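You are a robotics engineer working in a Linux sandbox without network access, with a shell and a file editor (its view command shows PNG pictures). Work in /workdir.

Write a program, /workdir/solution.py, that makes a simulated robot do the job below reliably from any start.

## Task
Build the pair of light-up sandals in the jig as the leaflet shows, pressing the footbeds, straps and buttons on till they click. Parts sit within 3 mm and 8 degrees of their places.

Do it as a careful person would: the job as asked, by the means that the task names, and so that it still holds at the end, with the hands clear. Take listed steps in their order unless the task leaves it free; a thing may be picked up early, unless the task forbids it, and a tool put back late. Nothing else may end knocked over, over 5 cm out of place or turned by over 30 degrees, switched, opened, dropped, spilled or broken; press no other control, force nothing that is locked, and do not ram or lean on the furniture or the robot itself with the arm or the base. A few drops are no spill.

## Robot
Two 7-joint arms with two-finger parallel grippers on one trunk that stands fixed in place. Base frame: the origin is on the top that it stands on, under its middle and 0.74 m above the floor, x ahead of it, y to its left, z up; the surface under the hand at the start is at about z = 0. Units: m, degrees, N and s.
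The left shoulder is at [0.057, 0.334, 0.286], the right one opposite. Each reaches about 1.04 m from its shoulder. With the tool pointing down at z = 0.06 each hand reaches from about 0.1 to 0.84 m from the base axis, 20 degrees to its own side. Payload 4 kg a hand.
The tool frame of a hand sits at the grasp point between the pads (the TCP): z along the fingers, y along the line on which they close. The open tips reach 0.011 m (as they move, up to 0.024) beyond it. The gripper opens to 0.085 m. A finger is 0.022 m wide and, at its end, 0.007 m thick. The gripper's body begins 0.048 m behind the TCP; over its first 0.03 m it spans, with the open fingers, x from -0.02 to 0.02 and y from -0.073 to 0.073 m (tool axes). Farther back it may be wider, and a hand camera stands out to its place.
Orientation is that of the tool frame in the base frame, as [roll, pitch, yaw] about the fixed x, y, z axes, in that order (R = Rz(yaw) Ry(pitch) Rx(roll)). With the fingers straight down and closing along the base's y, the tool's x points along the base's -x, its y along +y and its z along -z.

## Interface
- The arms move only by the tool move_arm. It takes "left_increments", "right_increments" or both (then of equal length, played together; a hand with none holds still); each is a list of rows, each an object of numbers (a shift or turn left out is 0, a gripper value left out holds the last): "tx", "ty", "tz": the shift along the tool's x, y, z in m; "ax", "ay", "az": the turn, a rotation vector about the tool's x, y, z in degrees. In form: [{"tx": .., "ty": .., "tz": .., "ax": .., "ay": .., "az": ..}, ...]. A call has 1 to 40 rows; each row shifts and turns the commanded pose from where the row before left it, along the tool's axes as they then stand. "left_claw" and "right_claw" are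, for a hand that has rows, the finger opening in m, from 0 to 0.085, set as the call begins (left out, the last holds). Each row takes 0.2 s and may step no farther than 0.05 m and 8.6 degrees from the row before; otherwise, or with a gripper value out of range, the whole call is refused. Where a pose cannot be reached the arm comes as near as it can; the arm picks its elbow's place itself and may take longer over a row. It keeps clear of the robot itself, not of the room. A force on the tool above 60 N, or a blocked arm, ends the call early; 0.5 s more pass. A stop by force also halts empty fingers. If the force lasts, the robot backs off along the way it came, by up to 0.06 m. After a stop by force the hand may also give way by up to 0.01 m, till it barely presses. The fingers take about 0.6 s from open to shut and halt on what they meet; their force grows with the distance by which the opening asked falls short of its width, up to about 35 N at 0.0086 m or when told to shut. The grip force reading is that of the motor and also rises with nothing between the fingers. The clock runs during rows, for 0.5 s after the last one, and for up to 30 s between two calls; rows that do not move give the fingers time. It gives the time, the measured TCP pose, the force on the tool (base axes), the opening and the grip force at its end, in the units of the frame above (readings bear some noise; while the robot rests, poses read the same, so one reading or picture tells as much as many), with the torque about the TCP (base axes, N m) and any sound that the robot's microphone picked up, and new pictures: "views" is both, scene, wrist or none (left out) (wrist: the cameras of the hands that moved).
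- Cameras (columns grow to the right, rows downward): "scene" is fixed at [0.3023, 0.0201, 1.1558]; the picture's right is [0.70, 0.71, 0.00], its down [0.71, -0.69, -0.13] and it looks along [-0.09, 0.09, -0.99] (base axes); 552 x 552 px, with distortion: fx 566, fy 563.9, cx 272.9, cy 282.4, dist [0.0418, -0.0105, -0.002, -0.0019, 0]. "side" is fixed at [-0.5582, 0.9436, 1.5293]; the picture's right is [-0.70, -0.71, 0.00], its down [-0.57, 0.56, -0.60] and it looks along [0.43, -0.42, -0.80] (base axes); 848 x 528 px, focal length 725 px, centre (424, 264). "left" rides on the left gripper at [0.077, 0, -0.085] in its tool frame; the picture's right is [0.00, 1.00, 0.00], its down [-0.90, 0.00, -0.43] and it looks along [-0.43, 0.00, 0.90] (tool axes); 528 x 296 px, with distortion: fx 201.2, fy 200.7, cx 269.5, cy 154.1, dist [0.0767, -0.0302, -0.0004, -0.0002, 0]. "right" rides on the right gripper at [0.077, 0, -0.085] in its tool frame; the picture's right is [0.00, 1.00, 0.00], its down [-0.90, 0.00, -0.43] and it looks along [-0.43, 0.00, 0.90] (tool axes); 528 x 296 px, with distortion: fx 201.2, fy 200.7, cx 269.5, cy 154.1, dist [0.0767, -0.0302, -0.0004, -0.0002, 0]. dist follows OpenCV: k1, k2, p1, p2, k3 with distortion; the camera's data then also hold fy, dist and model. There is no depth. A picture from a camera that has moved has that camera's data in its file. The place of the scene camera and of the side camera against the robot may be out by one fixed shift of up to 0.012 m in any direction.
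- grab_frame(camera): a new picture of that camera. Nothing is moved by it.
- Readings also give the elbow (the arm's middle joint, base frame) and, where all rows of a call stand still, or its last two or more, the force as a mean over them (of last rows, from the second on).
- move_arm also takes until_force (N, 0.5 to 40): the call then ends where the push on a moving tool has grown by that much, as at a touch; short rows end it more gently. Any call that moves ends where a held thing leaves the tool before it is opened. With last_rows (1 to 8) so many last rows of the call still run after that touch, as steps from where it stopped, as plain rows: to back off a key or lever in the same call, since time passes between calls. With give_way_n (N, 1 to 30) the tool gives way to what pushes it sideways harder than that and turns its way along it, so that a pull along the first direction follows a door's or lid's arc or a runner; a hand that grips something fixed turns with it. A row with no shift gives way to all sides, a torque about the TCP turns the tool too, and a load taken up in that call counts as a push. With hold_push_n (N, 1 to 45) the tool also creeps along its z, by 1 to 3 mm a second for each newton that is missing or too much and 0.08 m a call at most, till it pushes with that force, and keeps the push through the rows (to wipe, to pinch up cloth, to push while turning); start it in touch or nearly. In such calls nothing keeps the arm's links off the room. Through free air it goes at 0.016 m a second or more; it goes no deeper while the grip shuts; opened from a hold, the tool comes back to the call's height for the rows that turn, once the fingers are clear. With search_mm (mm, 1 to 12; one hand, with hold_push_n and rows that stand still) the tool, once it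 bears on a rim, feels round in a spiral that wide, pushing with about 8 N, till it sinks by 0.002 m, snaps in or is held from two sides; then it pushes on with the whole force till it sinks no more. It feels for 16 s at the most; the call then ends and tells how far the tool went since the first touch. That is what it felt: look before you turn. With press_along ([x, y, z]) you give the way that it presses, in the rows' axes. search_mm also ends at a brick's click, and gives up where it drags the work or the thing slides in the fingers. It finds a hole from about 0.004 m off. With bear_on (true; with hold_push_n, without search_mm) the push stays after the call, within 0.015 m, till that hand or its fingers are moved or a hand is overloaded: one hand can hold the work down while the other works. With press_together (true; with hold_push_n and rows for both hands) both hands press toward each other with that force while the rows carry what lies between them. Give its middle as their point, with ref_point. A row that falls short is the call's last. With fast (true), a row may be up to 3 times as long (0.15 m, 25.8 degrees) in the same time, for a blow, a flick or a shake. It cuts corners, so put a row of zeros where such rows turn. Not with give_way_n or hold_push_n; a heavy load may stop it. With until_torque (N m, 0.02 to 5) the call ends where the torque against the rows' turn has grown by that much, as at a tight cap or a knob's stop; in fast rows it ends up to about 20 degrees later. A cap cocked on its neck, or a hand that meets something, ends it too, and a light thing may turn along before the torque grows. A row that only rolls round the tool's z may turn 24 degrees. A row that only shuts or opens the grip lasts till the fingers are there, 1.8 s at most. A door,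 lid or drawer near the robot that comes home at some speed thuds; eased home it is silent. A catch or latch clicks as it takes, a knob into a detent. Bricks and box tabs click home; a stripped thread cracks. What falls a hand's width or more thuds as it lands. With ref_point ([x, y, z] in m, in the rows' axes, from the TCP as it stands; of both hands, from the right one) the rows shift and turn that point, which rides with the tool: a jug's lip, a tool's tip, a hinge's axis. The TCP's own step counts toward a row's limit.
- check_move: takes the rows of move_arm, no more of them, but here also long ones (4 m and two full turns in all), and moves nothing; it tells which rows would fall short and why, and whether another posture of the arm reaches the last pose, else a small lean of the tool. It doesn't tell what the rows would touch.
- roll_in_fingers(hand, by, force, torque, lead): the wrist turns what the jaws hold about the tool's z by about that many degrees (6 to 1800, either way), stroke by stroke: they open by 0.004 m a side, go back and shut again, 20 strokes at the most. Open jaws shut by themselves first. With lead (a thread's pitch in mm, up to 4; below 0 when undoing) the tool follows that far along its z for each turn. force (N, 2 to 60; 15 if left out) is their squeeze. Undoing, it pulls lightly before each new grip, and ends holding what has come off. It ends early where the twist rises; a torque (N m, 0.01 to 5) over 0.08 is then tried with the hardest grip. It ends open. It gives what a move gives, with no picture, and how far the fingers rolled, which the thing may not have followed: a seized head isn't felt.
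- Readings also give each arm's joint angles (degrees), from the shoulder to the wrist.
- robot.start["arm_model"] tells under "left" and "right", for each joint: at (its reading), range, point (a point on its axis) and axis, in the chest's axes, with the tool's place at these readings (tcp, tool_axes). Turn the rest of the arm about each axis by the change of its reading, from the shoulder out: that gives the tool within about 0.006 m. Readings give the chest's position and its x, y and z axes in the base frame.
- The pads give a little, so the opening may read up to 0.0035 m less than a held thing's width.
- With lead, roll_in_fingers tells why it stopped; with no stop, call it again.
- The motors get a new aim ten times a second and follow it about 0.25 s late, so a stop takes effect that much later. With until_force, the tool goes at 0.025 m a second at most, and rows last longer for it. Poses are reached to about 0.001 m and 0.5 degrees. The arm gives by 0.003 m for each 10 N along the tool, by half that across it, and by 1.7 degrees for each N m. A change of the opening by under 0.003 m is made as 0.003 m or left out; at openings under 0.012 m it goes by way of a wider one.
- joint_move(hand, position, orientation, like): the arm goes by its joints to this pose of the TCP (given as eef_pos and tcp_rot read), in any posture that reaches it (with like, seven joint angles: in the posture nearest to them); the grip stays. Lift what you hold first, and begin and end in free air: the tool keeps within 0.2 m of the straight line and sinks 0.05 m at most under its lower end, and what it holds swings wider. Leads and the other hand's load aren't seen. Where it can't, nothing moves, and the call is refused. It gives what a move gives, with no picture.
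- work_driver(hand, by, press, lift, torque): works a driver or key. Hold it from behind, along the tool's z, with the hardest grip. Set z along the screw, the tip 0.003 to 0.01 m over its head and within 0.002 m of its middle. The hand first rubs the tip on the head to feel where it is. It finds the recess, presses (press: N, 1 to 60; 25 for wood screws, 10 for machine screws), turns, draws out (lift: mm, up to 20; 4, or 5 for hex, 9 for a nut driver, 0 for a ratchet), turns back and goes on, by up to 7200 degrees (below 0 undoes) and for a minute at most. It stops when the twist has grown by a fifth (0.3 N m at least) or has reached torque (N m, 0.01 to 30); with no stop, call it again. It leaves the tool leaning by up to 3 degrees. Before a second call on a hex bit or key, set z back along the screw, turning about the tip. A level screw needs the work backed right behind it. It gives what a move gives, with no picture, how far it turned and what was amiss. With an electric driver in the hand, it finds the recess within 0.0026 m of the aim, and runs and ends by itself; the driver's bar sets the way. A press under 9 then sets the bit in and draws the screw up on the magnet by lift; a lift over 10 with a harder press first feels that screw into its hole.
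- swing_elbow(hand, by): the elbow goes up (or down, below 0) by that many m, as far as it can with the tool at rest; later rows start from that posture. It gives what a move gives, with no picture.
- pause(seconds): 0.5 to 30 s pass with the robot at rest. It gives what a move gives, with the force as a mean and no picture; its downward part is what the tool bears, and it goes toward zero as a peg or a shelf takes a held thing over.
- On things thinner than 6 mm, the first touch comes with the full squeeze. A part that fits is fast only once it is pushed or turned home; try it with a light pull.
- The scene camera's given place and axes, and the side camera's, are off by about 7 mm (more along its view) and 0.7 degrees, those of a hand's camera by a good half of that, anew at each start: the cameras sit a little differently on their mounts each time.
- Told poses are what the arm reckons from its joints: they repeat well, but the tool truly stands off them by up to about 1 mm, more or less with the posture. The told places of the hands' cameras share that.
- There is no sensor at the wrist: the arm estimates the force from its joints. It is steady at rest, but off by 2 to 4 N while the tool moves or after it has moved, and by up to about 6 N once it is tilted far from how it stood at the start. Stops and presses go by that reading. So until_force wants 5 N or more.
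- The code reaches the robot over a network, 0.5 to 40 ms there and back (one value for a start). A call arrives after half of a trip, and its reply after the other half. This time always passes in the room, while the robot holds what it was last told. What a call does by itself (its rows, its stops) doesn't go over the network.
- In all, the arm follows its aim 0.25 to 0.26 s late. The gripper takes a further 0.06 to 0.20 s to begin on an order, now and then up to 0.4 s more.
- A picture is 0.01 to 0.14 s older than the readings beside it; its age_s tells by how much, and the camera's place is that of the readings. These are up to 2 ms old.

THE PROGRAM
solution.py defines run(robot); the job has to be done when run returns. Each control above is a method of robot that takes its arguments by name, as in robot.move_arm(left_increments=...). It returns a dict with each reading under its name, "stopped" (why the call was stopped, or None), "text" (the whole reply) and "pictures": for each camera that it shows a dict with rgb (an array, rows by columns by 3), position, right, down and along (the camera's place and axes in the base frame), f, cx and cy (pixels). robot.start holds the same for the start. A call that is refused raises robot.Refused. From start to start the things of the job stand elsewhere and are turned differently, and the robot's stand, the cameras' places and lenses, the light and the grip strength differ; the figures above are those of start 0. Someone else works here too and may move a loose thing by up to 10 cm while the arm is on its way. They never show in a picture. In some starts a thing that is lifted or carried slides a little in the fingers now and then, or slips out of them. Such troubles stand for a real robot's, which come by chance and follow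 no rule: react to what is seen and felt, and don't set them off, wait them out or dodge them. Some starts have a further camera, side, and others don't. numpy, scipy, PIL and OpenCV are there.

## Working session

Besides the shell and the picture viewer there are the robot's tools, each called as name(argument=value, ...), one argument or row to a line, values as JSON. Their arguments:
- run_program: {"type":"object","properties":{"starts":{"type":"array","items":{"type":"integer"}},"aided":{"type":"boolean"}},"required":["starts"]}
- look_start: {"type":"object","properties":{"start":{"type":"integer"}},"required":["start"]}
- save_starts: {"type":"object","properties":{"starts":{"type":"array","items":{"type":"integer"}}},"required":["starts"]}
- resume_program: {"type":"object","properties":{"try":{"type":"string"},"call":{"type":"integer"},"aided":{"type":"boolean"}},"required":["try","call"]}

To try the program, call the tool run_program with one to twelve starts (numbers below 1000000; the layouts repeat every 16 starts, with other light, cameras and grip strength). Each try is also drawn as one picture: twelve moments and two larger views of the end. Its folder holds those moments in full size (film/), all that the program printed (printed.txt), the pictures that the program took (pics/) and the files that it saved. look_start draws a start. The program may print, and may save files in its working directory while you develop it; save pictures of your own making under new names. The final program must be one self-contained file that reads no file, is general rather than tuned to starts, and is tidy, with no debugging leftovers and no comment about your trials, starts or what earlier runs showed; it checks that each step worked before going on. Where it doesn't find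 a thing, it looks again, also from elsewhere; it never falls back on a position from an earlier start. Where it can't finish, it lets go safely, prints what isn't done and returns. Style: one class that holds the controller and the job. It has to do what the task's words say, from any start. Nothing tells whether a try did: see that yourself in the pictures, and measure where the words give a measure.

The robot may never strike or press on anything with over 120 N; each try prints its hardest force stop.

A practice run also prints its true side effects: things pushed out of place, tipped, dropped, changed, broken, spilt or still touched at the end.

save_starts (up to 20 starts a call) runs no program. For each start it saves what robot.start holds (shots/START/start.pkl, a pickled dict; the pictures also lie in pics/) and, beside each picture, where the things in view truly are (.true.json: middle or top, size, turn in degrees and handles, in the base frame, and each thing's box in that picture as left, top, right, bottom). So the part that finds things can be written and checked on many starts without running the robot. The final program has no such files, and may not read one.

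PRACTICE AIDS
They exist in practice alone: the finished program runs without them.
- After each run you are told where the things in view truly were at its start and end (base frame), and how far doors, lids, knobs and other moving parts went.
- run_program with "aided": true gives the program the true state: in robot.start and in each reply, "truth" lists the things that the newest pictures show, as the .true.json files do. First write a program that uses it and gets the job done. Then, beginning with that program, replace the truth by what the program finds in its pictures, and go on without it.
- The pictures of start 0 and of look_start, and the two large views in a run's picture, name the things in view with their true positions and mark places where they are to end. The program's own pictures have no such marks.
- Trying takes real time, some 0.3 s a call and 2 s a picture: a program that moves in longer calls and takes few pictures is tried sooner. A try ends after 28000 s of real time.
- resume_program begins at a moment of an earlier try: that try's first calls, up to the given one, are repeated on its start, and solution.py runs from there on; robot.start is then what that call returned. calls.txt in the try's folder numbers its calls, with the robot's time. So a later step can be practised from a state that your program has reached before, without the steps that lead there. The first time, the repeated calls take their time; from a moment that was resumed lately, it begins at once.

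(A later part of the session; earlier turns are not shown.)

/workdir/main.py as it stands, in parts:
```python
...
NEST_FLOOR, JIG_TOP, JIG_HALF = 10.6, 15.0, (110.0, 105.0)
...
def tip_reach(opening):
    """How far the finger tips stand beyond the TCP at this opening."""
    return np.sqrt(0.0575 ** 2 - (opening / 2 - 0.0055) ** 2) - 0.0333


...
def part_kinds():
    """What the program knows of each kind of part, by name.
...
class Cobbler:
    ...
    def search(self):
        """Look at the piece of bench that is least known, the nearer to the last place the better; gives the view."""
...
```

run_program(
  starts=[100,101,102,103,104,105,106,107,108,109,110,111],
)

```text
start 100: the program ran to its end; ended at 1480 s after 929 calls; force stops 0; side effects: none; picture: runs/026_start100/film.png
truly, at the start (base frame, m): left outsole middle [0.277, 0.146, 0.009], turned -105.0 degrees; light module middle [0.233, 0.487, 0.004], turned -132.0 degrees; arch shank middle [0.166, 0.462, 0.004], turned -95.0 degrees; ball cushion middle [0.412, 0.001, 0.004], turned -57.0 degrees; right outsole middle [0.241, -0.221, 0.009], turned -95.0 degrees; light module middle [0.123, -0.419, 0.004], turned 166.0 degrees; arch shank middle [0.221, -0.426, 0.004], turned -102.0 degrees; ball cushion middle [0.345, -0.54, 0.004], turned 91.0 degrees; left footbed middle [0.296, -0.331, 0.005], turned -93.0 degrees; toe strap middle [0.24, 0.349, 0.025], turned -49.0 degrees; flower button middle [0.475, 0.289, 0.005], turned 29.0 degrees; instep strap middle [0.079, 0.248, 0.03], turned 173.0 degrees; round button middle [0.418, 0.263, 0.005], turned -20.0 degrees; heel strap middle [0.346, 0.454, 0.023], turned 127.0 degrees; right footbed middle [0.251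, 0.258, 0.005], turned -90.0 degrees; toe strap middle [0.44, -0.464, 0.025], turned -35.0 degrees
truly, at the end (base frame, m): left outsole middle [0.275, 0.023, 0.019], turned -90.0 degrees; light module middle [0.22, 0.024, 0.019], turned 91.0 degrees; arch shank middle [0.265, 0.023, 0.019], turned 90.0 degrees; ball cushion middle [0.316, 0.024, 0.019], turned -57.0 degrees; right outsole middle [0.276, -0.083, 0.019], turned -90.0 degrees; ball cushion middle [0.316, -0.082, 0.019], turned -177.0 degrees; left footbed middle [0.275, 0.023, 0.029], turned -90.0 degrees; toe strap middle [0.314, 0.023, 0.044], turned -91.0 degrees; flower button middle [0.314, 0.023, 0.069], turned 29.0 degrees; instep strap middle [0.272, 0.023, 0.049], turned 90.0 degrees; round button middle [0.272, 0.023, 0.08], turned -20.0 degrees; heel strap middle [0.21, 0.023, 0.042], turned -90.0 degrees; right footbed middle [0.276, -0.083, 0.029], turned -90.0 degrees; toe strap middle [0.315, -0.083, 0.044], turned 90.0 degrees; flower button middle [0.315, -0.083, 0.069], turned -30.0 degrees; instep strap middle [0.273, -0.083, 0.049], turned -90.0 degrees
[173 s] left outsole for the left sandal: it doesn't sit in its seat
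[294 s] left outsole for the left sandal: it doesn't sit in its seat
[1480 s] both sandals are built

start 101: the program ran to its end; ended at 1488 s after 601 calls; force stops 0; side effects: none; picture: runs/026_start101/film.png
truly, at the start (base frame, m): left outsole middle [0.274, 0.087, 0.009], turned -91.0 degrees; light module middle [0.163, 0.368, 0.004], turned -150.0 degrees; arch shank middle [0.284, 0.366, 0.004], turned -107.0 degrees; ball cushion middle [0.346, 0.323, 0.004], turned -56.0 degrees; right outsole middle [0.274, -0.257, 0.009], turned -86.0 degrees; light module middle [0.323, -0.54, 0.004], turned 86.0 degrees; arch shank middle [0.176, -0.544, 0.004], turned -102.0 degrees; ball cushion middle [0.468, -0.373, 0.004], turned 174.0 degrees; left footbed middle [0.294, -0.36, 0.005], turned -91.0 degrees; toe strap middle [0.401, 0.055, 0.025], turned 68.0 degrees; flower button middle [0.293, 0.287, 0.005], turned -30.0 degrees; instep strap middle [0.082, 0.057, 0.03], turned 36.0 degrees; round button middle [0.115, -0.003, 0.005], turned -167.0 degrees; heel strap middle [0.153, 0.244, 0.023], turned 52.0 degrees; right footbed middle [0.29, 0.19, 0.005], turned -83.0 degrees; toe strap middle [0.217, -0.438, 0.025], turned -159.0 degrees
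truly, at the end (base frame, m): left outsole middle [0.277, 0.1, 0.009], turned -91.0 degrees; light module middle [0.163, 0.368, 0.004], turned -150.0 degrees; arch shank middle [0.284, 0.366, 0.004], turned -107.0 degrees; ball cushion middle [0.346, 0.323, 0.004], turned -56.0 degrees; right outsole middle [0.274, -0.257, 0.009], turned -86.0 degrees; light module middle [0.323, -0.54, 0.004], turned 86.0 degrees; arch shank middle [0.176, -0.544, 0.004], turned -102.0 degrees; ball cushion middle [0.468, -0.373, 0.004], turned 174.0 degrees; left footbed middle [0.294, -0.36, 0.005], turned -91.0 degrees; toe strap middle [0.401, 0.055, 0.025], turned 68.0 degrees; flower button middle [0.293, 0.287, 0.005], turned -30.0 degrees; instep strap middle [0.082, 0.057, 0.03], turned 36.0 degrees; round button middle [0.115, -0.003, 0.005], turned -167.0 degrees; heel strap middle [0.153, 0.244, 0.023], turned 52.0 degrees; right footbed middle [0.29, 0.19, 0.005], turned -83.0 degrees; toe strap middle [0.217, -0.438, 0.025], turned -159.0 degrees
[188 s] left outsole for the left sandal: it doesn't sit in its seat
[322 s] left outsole for the left sandal: it doesn't sit in its seat
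[789 s] left outsole for the left sandal: the fingers didn't get hold of it
[904 s] left outsole for the left sandal: it isn't where it was
[1388 s] left outsole for the left sandal: it doesn't sit in its seat
[1467 s] the left outsole for the left sandal couldn't be fitted
[1488 s] not done: left outsole of the left sandal, right outsole of the right sandal, light module of the left sandal, light module of the right sandal, arch shank of the left sandal, arch shank of the right sandal, ball cushion of the left sandal, ball cushion of the right sandal, left footbed of the left sandal, right footbed of the right sandal, toe strap of the left sandal, toe strap of the right sandal, instep strap of the left sandal, instep strap of the right sandal, heel strap of the left sandal, heel strap of the right sandal, round button of the left sandal, round button of the right sandal, flower button of the left sandal, flower button of the right sandal

start 102: the program ran to its end; ended at 1675 s after 977 calls; force stops 0; side effects: none; picture: runs/026_start102/film.png
truly, at the start (base frame, m): left outsole middle [0.169, 0.041, 0.009], turned -79.0 degrees; light module middle [0.365, 0.261, 0.004], turned -112.0 degrees; arch shank middle [0.274, 0.322, 0.004], turned -88.0 degrees; ball cushion middle [0.306, 0.241, 0.004], turned -173.0 degrees; right outsole middle [0.212, -0.318, 0.009], turned -86.0 degrees; light module middle [0.283, -0.663, 0.004], turned 122.0 degrees; arch shank middle [0.126, -0.544, 0.004], turned -53.0 degrees; ball cushion middle [-0.014, -0.459, 0.004], turned 115.0 degrees; left footbed middle [0.237, -0.436, 0.005], turned -86.0 degrees; toe strap middle [0.35, 0.051, 0.025], turned 133.0 degrees; flower button middle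 [0.123, 0.141, 0.005], turned -104.0 degrees; instep strap middle [0.395, 0.149, 0.03], turned -62.0 degrees; round button middle [0.055, 0.17, 0.005], turned -141.0 degrees; heel strap middle [0.204, 0.257, 0.023], turned 6.0 degrees; right footbed middle [0.24, 0.153, 0.005], turned -87.0 degrees; toe strap middle [0.101, -0.424, 0.025], turned -24.0 degrees
truly, at the end (base frame, m): left outsole middle [0.276, -0.077, 0.019], turned -90.0 degrees; light module middle [0.22, -0.077, 0.019], turned 90.0 degrees; arch shank middle [0.265, -0.077, 0.019], turned -90.0 degrees; ball cushion middle [0.317, -0.078, 0.019], turned 157.0 degrees; right outsole middle [0.277, -0.183, 0.019], turned -90.0 degrees; light module middle [0.221, -0.183, 0.019], turned -90.0 degrees; ball cushion middle [0.318, -0.182, 0.019], turned -63.0 degrees; left footbed middle [0.276, -0.077, 0.029], turned -90.0 degrees; toe strap middle [0.315, -0.077, 0.044], turned 90.0 degrees; flower button middle [0.315, -0.077, 0.069], turned -150.0 degrees; instep strap middle [0.273, -0.077, 0.049], turned -91.0 degrees; round button middle [0.273, -0.077, 0.08], turned -171.0 degrees; heel strap middle [0.21, -0.077, 0.042], turned -90.0 degrees; right footbed middle [0.277, -0.183, 0.029], turned -90.0 degrees; toe strap middle [0.316, -0.183, 0.044], turned -89.0 degrees; flower button middle [0.316, -0.183, 0.069], turned 31.0 degrees
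[237 s] right outsole for the right sandal: it doesn't sit in its seat
[368 s] right outsole for the right sandal: it doesn't sit in its seat
[474 s] right outsole for the right sandal: it slipped out of the fingers
[1105 s] right footbed for the right sandal: it isn't where it was
[1675 s] both sandals are built

start 103: the program ran to its end; ended at 1072 s after 443 calls; force stops 0; side effects: none; picture: runs/026_start103/film.png
truly, at the start (base frame, m): left outsole middle [0.258, 0.072, 0.009], turned -88.0 degrees; light module middle [0.189, 0.299, 0.004], turned -42.0 degrees; arch shank middle [0.26, 0.372, 0.004], turned -124.0 degrees; ball cushion middle [0.314, 0.294, 0.004], turned 6.0 degrees; right outsole middle [0.218, -0.277, 0.009], turned -89.0 degrees; light module middle [0.389, -0.518, 0.004], turned -107.0 degrees; arch shank middle [0.14, -0.515, 0.004], turned -111.0 degrees; ball cushion middle [0.299, -0.509, 0.004], turned -12.0 degrees; left footbed middle [0.256, -0.382, 0.005], turned -89.0 degrees; toe strap middle [0.178, 0.44, 0.025], turned -42.0 degrees; flower button middle [-0.018, 0.24, 0.005], turned -30.0 degrees; instep strap middle [0.446, 0.177, 0.03], turned -116.0 degrees; round button middle [0.283, 0.428, 0.005], turned 72.0 degrees; heel strap middle [-0.043, 0.095, 0.023], turned 180.0 degrees; right footbed middle [0.25, 0.198, 0.005], turned -99.0 degrees; toe strap middle [0.312, -0.588, 0.025], turned -166.0 degrees
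truly, at the end (base frame, m): left outsole middle [0.258, 0.1, 0.009], turned 90.0 degrees; light module middle [0.189, 0.299, 0.004], turned -42.0 degrees; arch shank middle [0.26, 0.372, 0.004], turned -124.0 degrees; ball cushion middle [0.314, 0.294, 0.004], turned 6.0 degrees; right outsole middle [0.218, -0.277, 0.009], turned -89.0 degrees; light module middle [0.389, -0.518, 0.004], turned -107.0 degrees; arch shank middle [0.14, -0.515, 0.004], turned -111.0 degrees; ball cushion middle [0.299, -0.509, 0.004], turned -12.0 degrees; left footbed middle [0.256, -0.382, 0.005], turned -89.0 degrees; toe strap middle [0.178, 0.44, 0.025], turned -42.0 degrees; flower button middle [-0.018, 0.24, 0.005], turned -30.0 degrees; instep strap middle [0.446, 0.177, 0.03], turned -116.0 degrees; round button middle [0.283, 0.428, 0.005], turned 72.0 degrees; heel strap middle [-0.043, 0.095, 0.023], turned 180.0 degrees; right footbed middle [0.318, 0.2, 0.005], turned -98.0 degrees; toe strap middle [0.312, -0.588, 0.025], turned -166.0 degrees
[279 s] left outsole for the left sandal: it doesn't sit in its seat
[617 s] left outsole for the left sandal: the fingers didn't get hold of it
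[703 s] left outsole for the left sandal: the fingers didn't get hold of it
[845 s] left outsole for the left sandal: the fingers didn't get hold of it
[927 s] left outsole for the left sandal: the fingers didn't get hold of it
[1051 s] the left outsole for the left sandal couldn't be fitted
[1072 s] not done: left outsole of the left sandal, right outsole of the right sandal, light module of the left sandal, light module of the right sandal, arch shank of the left sandal, arch shank of the right sandal, ball cushion of the left sandal, ball cushion of the right sandal, left footbed of the left sandal, right footbed of the right sandal, toe strap of the left sandal, toe strap of the right sandal, instep strap of the left sandal, instep strap of the right sandal, heel strap of the left sandal, heel strap of the right sandal, round button of the left sandal, round button of the right sandal, flower button of the left sandal, flower button of the right sandal

start 104: the program ran to its end; ended at 1094 s after 725 calls; force stops 0; side effects: none; picture: runs/026_start104/film.png
truly, at the start (base frame, m): left outsole middle [0.237, 0.232, 0.009], turned -96.0 degrees; light module middle [0.377, 0.322, 0.004], turned 105.0 degrees; arch shank middle [0.319, 0.493, 0.004], turned -131.0 degrees; ball cushion middle [0.387, 0.543, 0.004], turned -122.0 degrees; right outsole middle [0.281, -0.094, 0.009], turned -86.0 degrees; light module middle [0.187, -0.3, 0.004], turned 132.0 degrees; arch shank middle [0.274, -0.35, 0.004], turned -102.0 degrees; ball cushion middle [0.339, -0.331, 0.004], turned -140.0 degrees; left footbed middle [0.294, -0.209, 0.005], turned -72.0 degrees; toe strap middle [0.146, 0.556, 0.025], turned -17.0 degrees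; flower button middle [0.33, 0.446, 0.005], turned -77.0 degrees; instep strap middle [0.266, 0.603, 0.03], turned 112.0 degrees; round button middle [0.467, 0.44, 0.005], turned -59.0 degrees; heel strap middle [0.094, 0.465, 0.023], turned -106.0 degrees; right footbed middle [0.256, 0.336, 0.005], turned -96.0 degrees; toe strap middle [0.196, -0.461, 0.025], turned -45.0 degrees
truly, at the end (base frame, m): left outsole middle [0.276, 0.123, 0.019], turned -90.0 degrees; light module middle [0.22, 0.124, 0.019], turned 91.0 degrees; arch shank middle [0.265, 0.123, 0.019], turned 91.0 degrees; ball cushion middle [0.317, 0.124, 0.019], turned -179.0 degrees; right outsole middle [0.277, 0.017, 0.019], turned -90.0 degrees; light module middle [0.221, 0.017, 0.019], turned 90.0 degrees; arch shank middle [0.266, 0.017, 0.019], turned -90.0 degrees; ball cushion middle [0.318, 0.018, 0.019], turned -80.0 degrees; left footbed middle [0.276, 0.123, 0.029], turned -90.0 degrees; toe strap middle [0.315, 0.124, 0.044], turned -90.0 degrees; flower button middle [0.315, 0.124, 0.069], turned -149.0 degrees; instep strap middle [0.273, 0.123, 0.049], turned 90.0 degrees; round button middle [0.273, 0.123, 0.08], turned -118.0 degrees; heel strap middle [0.21, 0.123, 0.042], turned -90.0 degrees; right footbed middle [0.277, 0.017, 0.029], turned -90.0 degrees; toe strap middle [0.316, 0.017, 0.044], turned -90.0 degrees
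[1094 s] both sandals are built

start 105: the program ran to its end; ended at 2537 s after 1420 calls; force stops 0; side effects: none; picture: runs/026_start105/film.png
truly, at the start (base frame, m): left outsole middle [0.209, -0.016, 0.009], turned -100.0 degrees; light module middle [0.04, -0.102, 0.004], turned 63.0 degrees; arch shank middle [0.239, 0.262, 0.004], turned -64.0 degrees; ball cushion middle [0.372, 0.367, 0.004], turned 139.0 degrees; right outsole middle [0.271, -0.362, 0.009], turned -106.0 degrees; light module middle [0.183, -0.689, 0.004], turned 68.0 degrees; arch shank middle [0.119, -0.621, 0.004], turned -48.0 degrees; ball cushion middle [0.174, -0.583, 0.004], turned -178.0 degrees; left footbed middle [0.22, -0.497, 0.005], turned -77.0 degrees; toe strap middle [0.429, 0.091, 0.025], turned 85.0 degrees; flower button middle [0.024, 0.104, 0.005], turned -36.0 degrees; instep strap middle [0.011, 0.241, 0.03], turned 75.0 degrees; round button middle [0.381, -0.01, 0.005], turned 64.0 degrees; heel strap middle [0.189, 0.353, 0.023], turned -1.0 degrees; right footbed middle [0.209, 0.119, 0.005], turned -71.0 degrees; toe strap middle [0.382, -0.621, 0.025], turned 17.0 degrees
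truly, at the end (base frame, m): left outsole middle [0.227, -0.127, 0.019], turned -90.0 degrees; light module middle [0.171, -0.126, 0.019], turned 90.0 degrees; arch shank middle [0.216, -0.126, 0.019], turned -90.0 degrees; ball cushion middle [0.267, -0.126, 0.019], turned -49.0 degrees; right outsole middle [0.227, -0.233, 0.019], turned -89.0 degrees; left footbed middle [0.227, -0.127, 0.029], turned -90.0 degrees; toe strap middle [0.266, -0.126, 0.044], turned 90.0 degrees; flower button middle [0.266, -0.126, 0.069], turned 90.0 degrees; instep strap middle [0.224, -0.127, 0.049], turned -90.0 degrees; round button middle [0.224, -0.127, 0.08], turned 33.0 degrees; heel strap middle [0.161, -0.127, 0.042], turned -91.0 degrees; right footbed middle [0.227, -0.233, 0.029], turned -89.0 degrees; toe strap middle [0.266, -0.233, 0.044], turned 90.0 degrees; flower button middle [0.266, -0.233, 0.069], turned -149.0 degrees; instep strap middle [0.224, -0.233, 0.049], turned 91.0 degrees; round button middle [0.224, -0.233, 0.08], turned 43.0 degrees
[343 s] left outsole for the left sandal: it doesn't sit in its seat
[462 s] left outsole for the left sandal: it doesn't sit in its seat
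[617 s] light module for the left sandal: it isn't where it was
[920 s] ball cushion for the left sandal: it slipped out of the fingers
[1340 s] toe strap for the left sandal: it doesn't go into its seat
[1419 s] toe strap for the left sandal: it has slid in the fingers
[2104 s] flower button for the left sandal: it slipped out of the fingers
[2537 s] both sandals are built

start 106: the program ran to its end; ended at 1308 s after 848 calls; force stops 0; side effects: none; picture: runs/026_start106/film.png
truly, at the start (base frame, m): left outsole middle [0.191, 0.047, 0.009], turned -83.0 degrees; light module middle [0.111, 0.26, 0.004], turned -69.0 degrees; arch shank middle [0.336, 0.246, 0.004], turned -125.0 degrees; ball cushion middle [0.423, 0.355, 0.004], turned -4.0 degrees; right outsole middle [0.23, -0.29, 0.009], turned -81.0 degrees; light module middle [0.124, -0.491, 0.004], turned -15.0 degrees; arch shank middle [0.215, -0.531, 0.004], turned -109.0 degrees; ball cushion middle [0.11, -0.564, 0.004], turned 177.0 degrees; left footbed middle [0.242, -0.409, 0.005], turned -110.0 degrees; toe strap middle [0.406, 0.088, 0.025], turned 125.0 degrees; flower button middle [0.35, 0.423, 0.005], turned 107.0 degrees; instep strap middle [0.319, 0.169, 0.03], turned 33.0 degrees; round button middle [0.43, -0.117, 0.005], turned -4.0 degrees; heel strap middle [0.456, 0.26, 0.023], turned 175.0 degrees; right footbed middle [0.187, 0.172, 0.005], turned -90.0 degrees; toe strap middle [0.276, -0.665, 0.025], turned 25.0 degrees
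truly, at the end (base frame, m): left outsole middle [0.276, -0.077, 0.019], turned -90.0 degrees; light module middle [0.22, -0.077, 0.019], turned 91.0 degrees; ball cushion middle [0.317, -0.078, 0.019], turned -66.0 degrees; right outsole middle [0.277, -0.183, 0.019], turned -90.0 degrees; ball cushion middle [0.318, -0.183, 0.019], turned -152.0 degrees; left footbed middle [0.276, -0.077, 0.029], turned -90.0 degrees; toe strap middle [0.315, -0.077, 0.044], turned 89.0 degrees; flower button middle [0.315, -0.077, 0.069], turned 29.0 degrees; instep strap middle [0.273, -0.077, 0.049], turned 91.0 degrees; round button middle [0.273, -0.077, 0.08], turned -33.0 degrees; heel strap middle [0.211, -0.077, 0.042], turned -90.0 degrees; right footbed middle [0.277, -0.183, 0.03], turned -89.0 degrees; toe strap middle [0.316, -0.183, 0.044], turned 90.0 degrees; flower button middle [0.316, -0.183, 0.069], turned -151.0 degrees; instep strap middle [0.274, -0.183, 0.049], turned -90.0 degrees; round button middle [0.274, -0.183, 0.08], turned 42.0 degrees
[166 s] left outsole for the left sandal: it doesn't sit in its seat
[1308 s] both sandals are built

start 107: the program ran to its end; ended at 1107 s after 477 calls; force stops 0; side effects: none; picture: runs/026_start107/film.png
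truly, at the start (base frame, m): left outsole middle [0.304, 0.146, 0.009], turned -85.0 degrees; light module middle [0.399, 0.273, 0.004], turned 141.0 degrees; arch shank middle [0.309, 0.451, 0.004], turned -114.0 degrees; ball cushion middle [0.486, 0.164, 0.004], turned 34.0 degrees; right outsole middle [0.295, -0.229, 0.009], turned -90.0 degrees; light module middle [0.39, -0.347, 0.004], turned -37.0 degrees; arch shank middle [0.268, -0.507, 0.004], turned -102.0 degrees; ball cushion middle [0.327, -0.535, 0.004], turned 69.0 degrees; left footbed middle [0.251, -0.318, 0.005], turned -90.0 degrees; toe strap middle [0.164, 0.42, 0.025], turned 40.0 degrees; flower button middle [0.084, 0.518, 0.005], turned -28.0 degrees; instep strap middle [0.17, 0.335, 0.03], turned 171.0 degrees; round button middle [0.431, 0.397, 0.005], turned 79.0 degrees; heel strap middle [0.529, 0.452, 0.023], turned -108.0 degrees; right footbed middle [0.231, 0.26, 0.005], turned -90.0 degrees; toe strap middle [0.382, -0.423, 0.025], turned -66.0 degrees
truly, at the end (base frame, m): left outsole middle [0.304, 0.15, 0.009], turned -90.0 degrees; light module middle [0.399, 0.273, 0.004], turned 141.0 degrees; arch shank middle [0.309, 0.451, 0.004], turned -114.0 degrees; ball cushion middle [0.486, 0.164, 0.004], turned 34.0 degrees; right outsole middle [0.295, -0.229, 0.009], turned -90.0 degrees; light module middle [0.39, -0.347, 0.004], turned -37.0 degrees; arch shank middle [0.268, -0.507, 0.004], turned -102.0 degrees; ball cushion middle [0.327, -0.535, 0.004], turned 69.0 degrees; left footbed middle [0.251, -0.318, 0.005], turned -90.0 degrees; toe strap middle [0.164, 0.42, 0.025], turned 40.0 degrees; flower button middle [0.084, 0.518, 0.005], turned -28.0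 degrees; instep strap middle [0.17, 0.335, 0.03], turned 171.0 degrees; round button middle [0.431, 0.397, 0.005], turned 79.0 degrees; heel strap middle [0.529, 0.452, 0.023], turned -108.0 degrees; right footbed middle [0.231, 0.26, 0.005], turned -90.0 degrees; toe strap middle [0.382, -0.423, 0.025], turned -66.0 degrees
[187 s] left outsole for the left sandal: it doesn't sit in its seat
[314 s] left outsole for the left sandal: it doesn't sit in its seat
[618 s] left outsole for the left sandal: the fingers didn't get hold of it
[703 s] left outsole for the left sandal: the fingers didn't get hold of it
[803 s] left outsole for the left sandal: the fingers didn't get hold of it
[860 s] left outsole for the left sandal: the fingers didn't get hold of it
[995 s] left outsole for the left sandal: the fingers didn't get hold of it
[1086 s] the left outsole for the left sandal couldn't be fitted
[1107 s] not done: left outsole of the left sandal, right outsole of the right sandal, light module of the left sandal, light module of the right sandal, arch shank of the left sandal, arch shank of the right sandal, ball cushion of the left sandal, ball cushion of the right sandal, left footbed of the left sandal, right footbed of the right sandal, toe strap of the left sandal, toe strap of the right sandal, instep strap of the left sandal, instep strap of the right sandal, heel strap of the left sandal, heel strap of the right sandal, round button of the left sandal, round button of the right sandal, flower button of the left sandal, flower button of the right sandal

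start 108: the program ran to its end; ended at 1967 s after 1112 calls; force stops 0; side effects: none; picture: runs/026_start108/film.png
truly, at the start (base frame, m): left outsole middle [0.302, 0.261, 0.009], turned -93.0 degrees; light module middle [0.545, 0.43, 0.004], turned 11.0 degrees; arch shank middle [0.125, 0.422, 0.004], turned -79.0 degrees; ball cushion middle [0.368, 0.535, 0.004], turned 65.0 degrees; right outsole middle [0.346, -0.089, 0.009], turned -108.0 degrees; light module middle [0.369, -0.487, 0.004], turned 166.0 degrees; arch shank middle [0.268, -0.392, 0.004], turned -52.0 degrees; ball cushion middle [0.442, -0.3, 0.004], turned 6.0 degrees; left footbed middle [0.339, -0.223, 0.005], turned -96.0 degrees; toe strap middle [0.043, 0.434, 0.025], turned -147.0 degrees; flower button middle [0.456, 0.326, 0.005], turned -84.0 degrees; instep strap middle [0.171, 0.357, 0.03], turned -106.0 degrees; round button middle [0.507, 0.335, 0.005], turned -93.0 degrees; heel strap middle [0.232, 0.585, 0.023], turned -148.0 degrees; right footbed middle [0.308, 0.39, 0.005], turned -54.0 degrees; toe strap middle [0.325, -0.327, 0.025], turned 76.0 degrees
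truly, at the end (base frame, m): left outsole middle [0.276, 0.123, 0.019], turned -91.0 degrees; light module middle [0.22, 0.124, 0.019], turned -90.0 degrees; arch shank middle [0.265, 0.123, 0.019], turned 89.0 degrees; ball cushion middle [0.317, 0.122, 0.019], turned 3.0 degrees; right outsole middle [0.277, 0.017, 0.019], turned -90.0 degrees; light module middle [0.221, 0.017, 0.019], turned -89.0 degrees; arch shank middle [0.266, 0.017, 0.019], turned -90.0 degrees; left footbed middle [0.276, 0.123, 0.029], turned -91.0 degrees; toe strap middle [0.315, 0.123, 0.044], turned 89.0 degrees; flower button middle [0.315, 0.123, 0.069], turned 150.0 degrees; instep strap middle [0.273, 0.123, 0.049], turned -91.0 degrees; round button middle [0.273, 0.123, 0.08], turned -154.0 degrees; heel strap middle [0.21, 0.124, 0.042], turned -90.0 degrees; right footbed middle [0.277, 0.017, 0.029], turned -90.0 degrees; toe strap middle [0.316, 0.017, 0.044], turned 89.0 degrees; flower button middle [0.316, 0.017, 0.069], turned 149.0 degrees
[181 s] left outsole for the left sandal: it doesn't sit in its seat
[369 s] left outsole for the left sandal: it doesn't sit in its seat
[498 s] left outsole for the left sandal: it doesn't sit in its seat
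[651 s] right outsole for the right sandal: it doesn't sit in its seat
[778 s] right outsole for the right sandal: it doesn't sit in its seat
[1413 s] toe strap for the left sandal: it has slid in the fingers
[1722 s] heel strap for the right sandal: it isn't where it was
[1967 s] both sandals are built

start 109: the program ran to its end; ended at 1160 s after 511 calls; force stops 0; side effects: none; picture: runs/026_start109/film.png
truly, at the start (base frame, m): left outsole middle [0.297, 0.143, 0.009], turned -105.0 degrees; light module middle [0.197, 0.41, 0.004], turned 103.0 degrees; arch shank middle [0.34, 0.45, 0.004], turned -67.0 degrees; ball cushion middle [0.433, 0.26, 0.004], turned 11.0 degrees; right outsole middle [0.23, -0.216, 0.009], turned -91.0 degrees; light module middle [0.1, -0.248, 0.004], turned 171.0 degrees; arch shank middle [0.142, -0.444, 0.004], turned -48.0 degrees; ball cushion middle [0.409, -0.21, 0.004], turned -11.0 degrees; left footbed middle [0.262, -0.339, 0.005], turned -98.0 degrees; toe strap middle [0.075, 0.119, 0.025], turned 30.0 degrees; flower button middle [0.451, 0.108, 0.005], turned -105.0 degrees; instep strap middle [0.252, 0.52, 0.03], turned -77.0 degrees; round button middle [0.028, 0.229, 0.005], turned -51.0 degrees; heel strap middle [0.51, 0.295, 0.023], turned -83.0 degrees; right footbed middle [0.289, 0.308, 0.005], turned -63.0 degrees; toe strap middle [0.462, -0.333, 0.025], turned -26.0 degrees
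truly, at the end (base frame, m): left outsole middle [0.307, 0.181, 0.009], turned -91.0 degrees; light module middle [0.197, 0.41, 0.004], turned 103.0 degrees; arch shank middle [0.34, 0.45, 0.004], turned -67.0 degrees; ball cushion middle [0.433, 0.26, 0.004], turned 11.0 degrees; right outsole middle [0.23, -0.216, 0.009], turned -91.0 degrees; light module middle [0.1, -0.248, 0.004], turned 171.0 degrees; arch shank middle [0.142, -0.444, 0.004], turned -48.0 degrees; ball cushion middle [0.409, -0.21, 0.004], turned -11.0 degrees; left footbed middle [0.262, -0.339, 0.005], turned -98.0 degrees; toe strap middle [0.075, 0.119, 0.025], turned 30.0 degrees; flower button middle [0.451, 0.108, 0.005], turned -105.0 degrees; instep strap middle [0.252, 0.52, 0.03], turned -77.0 degrees; round button middle [0.028, 0.229, 0.005], turned -51.0 degrees; heel strap middle [0.51, 0.295, 0.023], turned -83.0 degrees; right footbed middle [0.289, 0.308, 0.005], turned -63.0 degrees; toe strap middle [0.462, -0.333, 0.025], turned -26.0 degrees
[182 s] left outsole for the left sandal: it doesn't sit in its seat
[311 s] left outsole for the left sandal: it doesn't sit in its seat
[451 s] left outsole for the left sandal: it doesn't sit in its seat
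[674 s] left outsole for the left sandal: the fingers didn't get hold of it
[908 s] left outsole for the left sandal: the fingers didn't get hold of it
[976 s] left outsole for the left sandal: the fingers didn't get hold of it
[1059 s] left outsole for the left sandal: it has slid in the fingers
[1143 s] the left outsole for the left sandal couldn't be fitted
[1160 s] not done: left outsole of the left sandal, right outsole of the right sandal, light module of the left sandal, light module of the right sandal, arch shank of the left sandal, arch shank of the right sandal, ball cushion of the left sandal, ball cushion of the right sandal, left footbed of the left sandal, right footbed of the right sandal, toe strap of the left sandal, toe strap of the right sandal, instep strap of the left sandal, instep strap of the right sandal, heel strap of the left sandal, heel strap of the right sandal, round button of the left sandal, round button of the right sandal, flower button of the left sandal, flower button of the right sandal

start 110: the program ran to its end; ended at 1436 s after 580 calls; force stops 0; side effects: none; picture: runs/026_start110/film.png
truly, at the start (base frame, m): left outsole middle [0.244, 0.216, 0.009], turned -92.0 degrees; light module middle [0.266, 0.525, 0.004], turned 144.0 degrees; arch shank middle [0.279, 0.475, 0.004], turned -107.0 degrees; ball cushion middle [0.159, 0.343, 0.004], turned 155.0 degrees; right outsole middle [0.266, -0.173, 0.009], turned -89.0 degrees; light module middle [0.13, -0.441, 0.004], turned -34.0 degrees; arch shank middle [0.221, -0.435, 0.004], turned -57.0 degrees; ball cushion middle [0.437, -0.259, 0.004], turned 26.0 degrees; left footbed middle [0.231, -0.309, 0.005], turned -68.0 degrees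; toe strap middle [0.097, 0.406, 0.025], turned 169.0 degrees; flower button middle [0.395, 0.252, 0.005], turned -163.0 degrees; instep strap middle [0.088, 0.168, 0.03], turned 145.0 degrees; round button middle [0.43, 0.306, 0.005], turned -59.0 degrees; heel strap middle [0.498, 0.557, 0.023], turned -173.0 degrees; right footbed middle [0.283, 0.324, 0.005], turned -76.0 degrees; toe strap middle [0.233, -0.511, 0.025], turned 66.0 degrees
truly, at the end (base frame, m): left outsole middle [0.306, 0.2, 0.009], turned -90.0 degrees; light module middle [0.266, 0.525, 0.004], turned 144.0 degrees; arch shank middle [0.279, 0.475, 0.004], turned -107.0 degrees; ball cushion middle [0.159, 0.343, 0.004], turned 155.0 degrees; right outsole middle [0.266, -0.173, 0.009], turned -89.0 degrees; light module middle [0.13, -0.441, 0.004], turned -34.0 degrees; arch shank middle [0.221, -0.435, 0.004], turned -57.0 degrees; ball cushion middle [0.437, -0.259, 0.004], turned 26.0 degrees; left footbed middle [0.231, -0.309, 0.005], turned -68.0 degrees; toe strap middle [0.097, 0.406, 0.025], turned 169.0 degrees; flower button middle [0.395, 0.252, 0.005], turned -163.0 degrees; instep strap middle [0.088, 0.168, 0.03], turned 145.0 degrees; round button middle [0.43, 0.306, 0.005], turned -59.0 degrees; heel strap middle [0.498, 0.557, 0.023], turned -173.0 degrees; right footbed middle [0.283, 0.324, 0.005], turned -76.0 degrees; toe strap middle [0.233, -0.511, 0.025], turned 66.0 degrees
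[198 s] left outsole for the left sandal: it slipped out of the fingers
[292 s] left outsole for the left sandal: it slipped out of the fingers
[362 s] left outsole for the left sandal: it isn't where it was
[800 s] left outsole for the left sandal: it doesn't sit in its seat
[974 s] left outsole for the left sandal: it doesn't sit in its seat
[1077 s] left outsole for the left sandal: it slipped out of the fingers
[1425 s] left outsole for the left sandal: the fingers didn't get hold of it
[1425 s] the left outsole for the left sandal couldn't be fitted
[1436 s] not done: left outsole of the left sandal, right outsole of the right sandal, light module of the left sandal, light module of the right sandal, arch shank of the left sandal, arch shank of the right sandal, ball cushion of the left sandal, ball cushion of the right sandal, left footbed of the left sandal, right footbed of the right sandal, toe strap of the left sandal, toe strap of the right sandal, instep strap of the left sandal, instep strap of the right sandal, heel strap of the left sandal, heel strap of the right sandal, round button of the left sandal, round button of the right sandal, flower button of the left sandal, flower button of the right sandal

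start 111: the program ran to its end; ended at 1774 s after 1083 calls; force stops 0; side effects: none; picture: runs/026_start111/film.png
truly, at the start (base frame, m): left outsole middle [0.311, 0.357, 0.009], turned -99.0 degrees; light module middle [0.253, 0.565, 0.004], turned -75.0 degrees; arch shank middle [0.215, 0.623, 0.004], turned -106.0 degrees; ball cushion middle [0.451, 0.452, 0.004], turned 156.0 degrees; right outsole middle [0.161, 0.006, 0.009], turned -112.0 degrees; light module middle [0.206, -0.242, 0.004], turned -169.0 degrees; arch shank middle [0.117, -0.194, 0.004], turned -79.0 degrees; ball cushion middle [0.417, -0.007, 0.004], turned -145.0 degrees; left footbed middle [0.25, -0.119, 0.005], turned -97.0 degrees; toe strap middle [0.161, 0.699, 0.025], turned -41.0 degrees; flower button middle [0.17, 0.456, 0.005], turned -78.0 degrees; instep strap middle [0.417, 0.601, 0.03], turned 50.0 degrees; round button middle [0.317, 0.696, 0.005], turned -129.0 degrees; heel strap middle [0.074, 0.521, 0.023], turned -171.0 degrees; right footbed middle [0.302, 0.486, 0.005], turned -106.0 degrees; toe strap middle [0.028, -0.211, 0.025], turned 84.0 degrees
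truly, at the end (base frame, m): left outsole middle [0.276, 0.223, 0.019], turned -90.0 degrees; light module middle [0.22, 0.223, 0.019], turned 89.0 degrees; arch shank middle [0.266, 0.223, 0.019], turned 90.0 degrees; ball cushion middle [0.317, 0.223, 0.019], turned 125.0 degrees; right outsole middle [0.276, 0.117, 0.019], turned -90.0 degrees; light module middle [0.22, 0.116, 0.019], turned -89.0 degrees; arch shank middle [0.265, 0.117, 0.019], turned -90.0 degrees; left footbed middle [0.276, 0.223, 0.029], turned -90.0 degrees; toe strap middle [0.315, 0.223, 0.044], turned -91.0 degrees; flower button middle [0.315, 0.223, 0.069], turned -31.0 degrees; instep strap middle [0.273, 0.223, 0.049], turned -90.0 degrees; round button middle [0.273, 0.223, 0.08], turned 142.0 degrees; heel strap middle [0.21, 0.223, 0.042], turned -90.0 degrees; right footbed middle [0.276, 0.117, 0.029], turned -90.0 degrees; toe strap middle [0.315, 0.117, 0.044], turned 90.0 degrees; flower button middle [0.315, 0.117, 0.069], turned -30.0 degrees
[231 s] left outsole for the left sandal: it slipped out of the fingers
[1137 s] toe strap for the right sandal: it doesn't go into its seat
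[1353 s] heel strap for the left sandal: it slipped out of the fingers
[1774 s] both sandals are built
```

```bash
cd /workdir; pkill -f redo.py; cat tmp/sb1.txt | wc -l; awk -F'|' '{split($2,a," "); split($3,b," "); o=a[length(a)]; n=b[length(b)-1]; if (o!=n || n=="False") print}' tmp/sb1.txt | cut -c5- | tail -n +9 | head -40; grep -A12 "> press_from_above" runs/025_start61/out.txt | head -24 | cut -c1-150; head -c 1500 runs/026_start101/calls.txt; ls runs/026_start101/pics | wc -l
```

```text
156
54 811 toe strap T 72 | old 0.19 tilt   2 e 404.1 False | new 0.19 tilt 170 e 23.6 False 9s
54 820 toe strap T 72 | old 0.12 tilt 162 e 22.6 False | new 0.21 tilt 150 e 13.8 False 9s
54 831 toe strap T 71 | old 0.17 tilt 163 e 24.4 False | new 0.19 tilt 152 e 27.2 False 9s
54 841 toe strap T 96 | old 0.17 tilt 160 e 30.6 False | new 0.13 tilt 150 e 30.4 False 7s
54 851 toe strap T 96 | old 0.05 tilt  21 e 34.4 False | new none False 0s
54 868 toe strap T 0 | old 0.50 tilt  12 e 13.1 False | new 0.50 tilt  12 e 13.1 False 7s
54 1041 instep strap T None | old none False | new none False 0s
54 1051 instep strap T None | old none False | new none False 0s
61 400 arch shank T 0 | old 0.85 tilt  75 e 0.7 False | new 0.86 tilt  76 e 0.7 False 5s
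61 537 arch shank T 54 | old 0.80 tilt   9 e 1.5 False | new 0.80 tilt  45 e 1.1 True 3s
61 658 arch shank T None | old none False | new none False 0s
61 1485 round button T 87 | old 0.81 tilt  85 e 1.7 True | new 0.84 tilt  45 e 1.7 False 18s
61 1536 round button T 0 | old 0.89 tilt  10 e 1.2 False | new 0.89 tilt   0 e 1.4 True 3s
65 87 right outsole T 177 | old 0.70 tilt 176 e 10.5 False | new 0.74 tilt 180 e 6.2 False 71s
65 100 right outsole T 177 | old 0.76 tilt 176 e 4.5 False | new 0.72 tilt 175 e 4.6 False 87s
65 125 right outsole T 0 | old 0.33 tilt   5 e 6.5 False | new 0.66 tilt   0 e 1.7 True 19s
65 136 right outsole T None | old 0.43 tilt 114 z21 None | new none False 0s
65 146 right outsole T None | old 0.35 tilt 117 z15 None | new none False 0s
65 350 light module T 0 | old 0.41 tilt   1 e 1.0 False | new 0.40 tilt   0 e 1.1 False 33s
65 499 arch shank T 0 | old 0.85 tilt  88 e 1.6 False | new 0.85 tilt  41 e 1.4 False 19s
65 544 arch shank T 0 | old 0.88 tilt  77 e 1.1 False | new 0.88 tilt  77 e 1.1 False 8s
65 573 arch shank T 54 | old 0.73 tilt  16 e 1.9 False | new 0.77 tilt   0 e 1.4 False 7s
65 657 arch shank T 0 | old 0.87 tilt  83 e 0.8 False | new 0.89 tilt  45 e 0.9 False 49s
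65 685 arch shank T 0 | old 0.79 tilt  81 e 0.8 False | new 0.78 tilt  45 e 0.8 False 26s
65 1682 round button T 87 | old 0.78 tilt  51 e 1.0 False | new 0.80 tilt  90 e 0.6 True 4s
65 1866 round button T 87 | old 0.82 tilt  88 e 1.2 True | new 0.78 tilt  45 e 1.1 False 12s
65 1894 round button T 0 | old 0.81 tilt  27 e 0.6 False | new 0.82 tilt  90 e 0.4 False 5s
65 2164 flower button T 180 | old 0.85 tilt 170 e 1.1 False | new 0.87 tilt 180 e 0.9 True 5s
  95  242.0 r 250      > press_from_above 
  96  243.7 r 252        press_from_above l z84.1 err [0.45 0.04 0.37] F [-1.7, -2.1, 1.4] w51.9 g 0.0 
  97  246.0 r 253        press_from_above l z48.0 err [ 0.15 -0.06  0.27] F [-1.2, -0.3, 1.8] w51.9 g 0.1 
  98  246.7 r 255        push l z46.7 err [ 0.05 -0.26  0.97] F [-1.8, -0.6, 4.6] w51.9 g 0.8 
  99  247.4 r 256        push l z45.5 err [ 0.25 -0.46  1.77] F [-2.1, -0.5, 7.0] w52.3 g 0.4 
 100  248.2 r 257        push l z45.0 err [ 0.25 -0.56  3.27] F [-2.2, -0.2, 8.5] w52.3 g 0.3 
 101  248.9 r 258        push l z45.6 err [ 0.25 -0.56  1.1 ] F [-1.8, -0.4, 5.8] w52.3 g 0.7 
 102  251.0 r 261        rise l z129.5 err [-0.05  0.24  0.49] F [-1.4, -1.1, -2.6] w51.9 g 0.1 
 103  251.0 r 262      fit confirm q0.81 d [ 0.14  0.6  -0.05] [ 0.    0.   -0.31] at [276.17  23.38  10.35] -90.2
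 103  251.0 r 262  RESULT True left left outsole (42, 'over') 128 s ['#44 it slipped out of the finger']
 103  251.0 r 262  > install ==== right right outsole
 103  251.0 r 262    > pick [ 230.45 -216.22] -91 worth 0.51
 103  251.0 r 262      > travel left [ 227.45 -216.2   135.33] yaw -1 lean 0
--
 173  386.8 r 445      > press_from_above 
 174  388.5 r 446        press_from_above l z83.2 err [ 0.21 -0.19 -0.35] F [-1.5, -1.2, 0.6] w52.3 g 0.0 
 175  390.8 r 448        press_from_above l z47.9 err [ 0.41 -0.19  0.35] F [-0.9, -0.4, 2.2] w52.3 g 0.0 
 176  391.7 r 450        push l z46.6 err [ 0.51 -0.69  1.05] F [-1.2, -0.1, 4.8] w52.3 g 0.6 
 177  392.4 r 452        push l z45.6 err [ 0.41 -1.09  2.05] F [-1.6, -0.4, 3.1] w52.3 g 0.7 
 178  393.1 r 453        push l z44.9 err [ 0.41 -0.79  3.35] F [-1.6, -1.0, 8.8] w52.6 g 1.5 
 179  393.9 r 455        push l z45.7 err [ 0.51 -0.59  1.3 ] F [-1.0, -1.6, 6.1] w52.6 g 0.5 
 180  396.0 r 459        rise l z129.1 err [ 0.51 -0.29 -0.  ] F [-1.0, -1.3, -1.8] w52.3 g 0.1 
 181  396.0 r 460      fit confirm q0.84 d [ 0.67 -0.74 -0.01] [-0.   -0.   -0.04] at [276.25 -83.07  10.22] -90.1
 181  396.0 r 460  RESULT True right right outsole (118, 'low') 145 s ['#120 it slipped out of the finger']
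1 11.2 s joint_move
2 14.8 s joint_move
3 14.8 s grab_frame
4 20.2 s joint_move
5 20.3 s grab_frame
6 30.2 s joint_move
7 30.2 s grab_frame
8 40.1 s joint_move
9 47.5 s joint_move
10 47.5 s grab_frame
11 62.1 s joint_move
12 62.2 s grab_frame
13 72.2 s joint_move
14 72.2 s grab_frame
15 88.3 s joint_move
16 88.4 s grab_frame
17 103.3 s joint_move
18 103.3 s grab_frame
19 111.2 s joint_move
20 111.2 s grab_frame
21 115.4 s joint_move
22 118.2 s joint_move
23 118.2 s grab_frame
24 125.1 s joint_move
25 125.2 s grab_frame
26 133.5 s joint_move
27 133.5 s grab_frame
28 141.7 s joint_move
29 141.7 s grab_frame
30 143.8 s move_arm
31 146.9 s joint_move
32 148.3 s move_arm
33 148.3 s grab_frame
34 153.0 s move_arm
35 153.1 s grab_frame
36 153.8 s move_arm
37 155.8 s move_arm
38 157.3 s move_arm
39 158.7 s move_arm
40 159.8 s move_arm
41 162.2 s move_arm
42 162.2 s grab_frame
43 163.7 s joint_move
44 163.8 s grab_frame
45 165.2 s move_arm
46 167.3 s move_arm
47 167.4 s grab_frame
48 168.2 s move_arm
49 168.9 s move_arm
50 169.7 s move_arm
51 170.4 s move_arm
52 171.2 s move_arm
53 171.9 s move_arm
54 172.7 s move_arm
55 173.4 s move_arm
56 174.8 s move_arm
57 177.1 s move_arm
58 178.9 s move_arm
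59 181.4 s move_arm
60 182.9 s move_arm
61 183.7 s move_arm
62 184.9 s move_arm
63 185.7 s move_arm
64 187.8 s move_arm
65 190.1 s move_arm
66 195.5 s joint_move
67 195.5 s grab_frame
68 198.4 s joint_move
69 198.4 s grab_frame
70 202.8 s joint_move
71 202.8 s grab_frame
72 206.1 s joint_move268
```

```bash
cd /workdir; cat > tmp/ph.py <<'E'
"""heights after press_from_above, by kind"""
import sys,re,glob,collections,numpy as np
from main import *
K=part_kinds(); H=collections.defaultdict(list)
for f in [g for a in sys.argv[1:] for g in glob.glob(f'runs/{a}*/out.txt')]:
    name=None; last=None; on=False
    for l in open(f):
        if '====' in l: name=l.split('==== ')[1].strip().split(' ',1)[1]
        if '> press_from_above' in l: on=True
        elif on and ' push ' in l: last=l
        elif on and last:
            k=K[name]; z=float(re.search(r' z(\S+)',last)[1]); H[name.split()[-1] if 'outsole' in name or 'footbed' in name else name].append(round(z-1e3*(NEST_FLOOR/1e3+k['seat'][2]+k['top'][1]+tip_reach(k['top'][2])),1)); on=False; last=None
for n,h in H.items(): print(n,sorted(float(x) for x in h))
E
./py tmp/ph.py 025 022 021 020
```

```text
outsole [-4.1, -4.0, -3.9, -3.8, -3.8, -3.8, -3.6, -3.5, -3.4, -3.3, -3.3, -3.2, -3.2, -3.2, -3.2, -3.2, -3.2, -3.1, -3.1, -3.1, -3.1, -3.1, -3.0, -3.0, -3.0, -3.0, -2.9, -2.9, -2.9, -2.9, -2.8, -2.8, -2.8, -2.8, -2.7, -2.7, -2.7, -2.7, -2.6, -2.6, -2.6, -2.5, -2.5, -2.2]
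light module [-2.8, -2.7, -2.7, -2.5, -2.5, -2.3, -2.2, -2.2, -2.2, -2.2, -2.2, -2.2, -2.2, -2.1, -2.1, -2.1, -2.1, -2.1, -2.1, -2.1, -2.1, -2.1, -2.0, -2.0, -2.0, -2.0, -2.0, -2.0, -1.9, -1.9, -1.9, -1.9, -1.9, -1.8, -1.7, -1.7, -1.7, -1.6, -1.5, -1.4, -1.3, 12.2, 12.3, 12.8, 12.8]
arch shank [-2.3, -2.1, -2.1, -2.1, -2.0, -1.8, -1.8, -1.8, -1.7, -1.7, -1.6, -1.6, -1.6, -1.6, -1.6, -1.5, -1.4, -1.4, -1.2, -1.2, -1.1, -1.0, -0.9, -0.8, -0.7, -0.6, -0.5, -0.4, -0.4, -0.4, -0.4, -0.4, -0.4, -0.4, -0.3, -0.3, -0.2, -0.0, 0.2, 0.3, 0.9, 4.9, 6.4, 7.1]
ball cushion [-2.9, -2.5, -2.5, -2.4, -2.3, -2.2, -2.2, -2.0, -2.0, -2.0, -2.0, -2.0, -1.8, -1.8, -1.8, -1.8, -1.7, -1.7, -1.7, -1.7, -1.6, -1.6, -1.6, -1.6, -1.3, -1.3, -1.1, -0.9, -0.8, -0.7, -0.7, -0.7, -0.6, -0.6, -0.6, -0.5, -0.5, -0.4, -0.4, -0.3, -0.3, 0.2]
toe strap [0.4, 1.0, 1.1, 1.2, 1.3, 1.3, 1.3, 1.3, 1.5, 1.5]
footbed [-0.3, -0.3, 0.3, 0.8, 0.9, 0.9, 1.1, 1.1, 1.1, 1.2, 1.3, 1.6]
instep strap [1.7]
heel strap [-0.2, 0.4]
```

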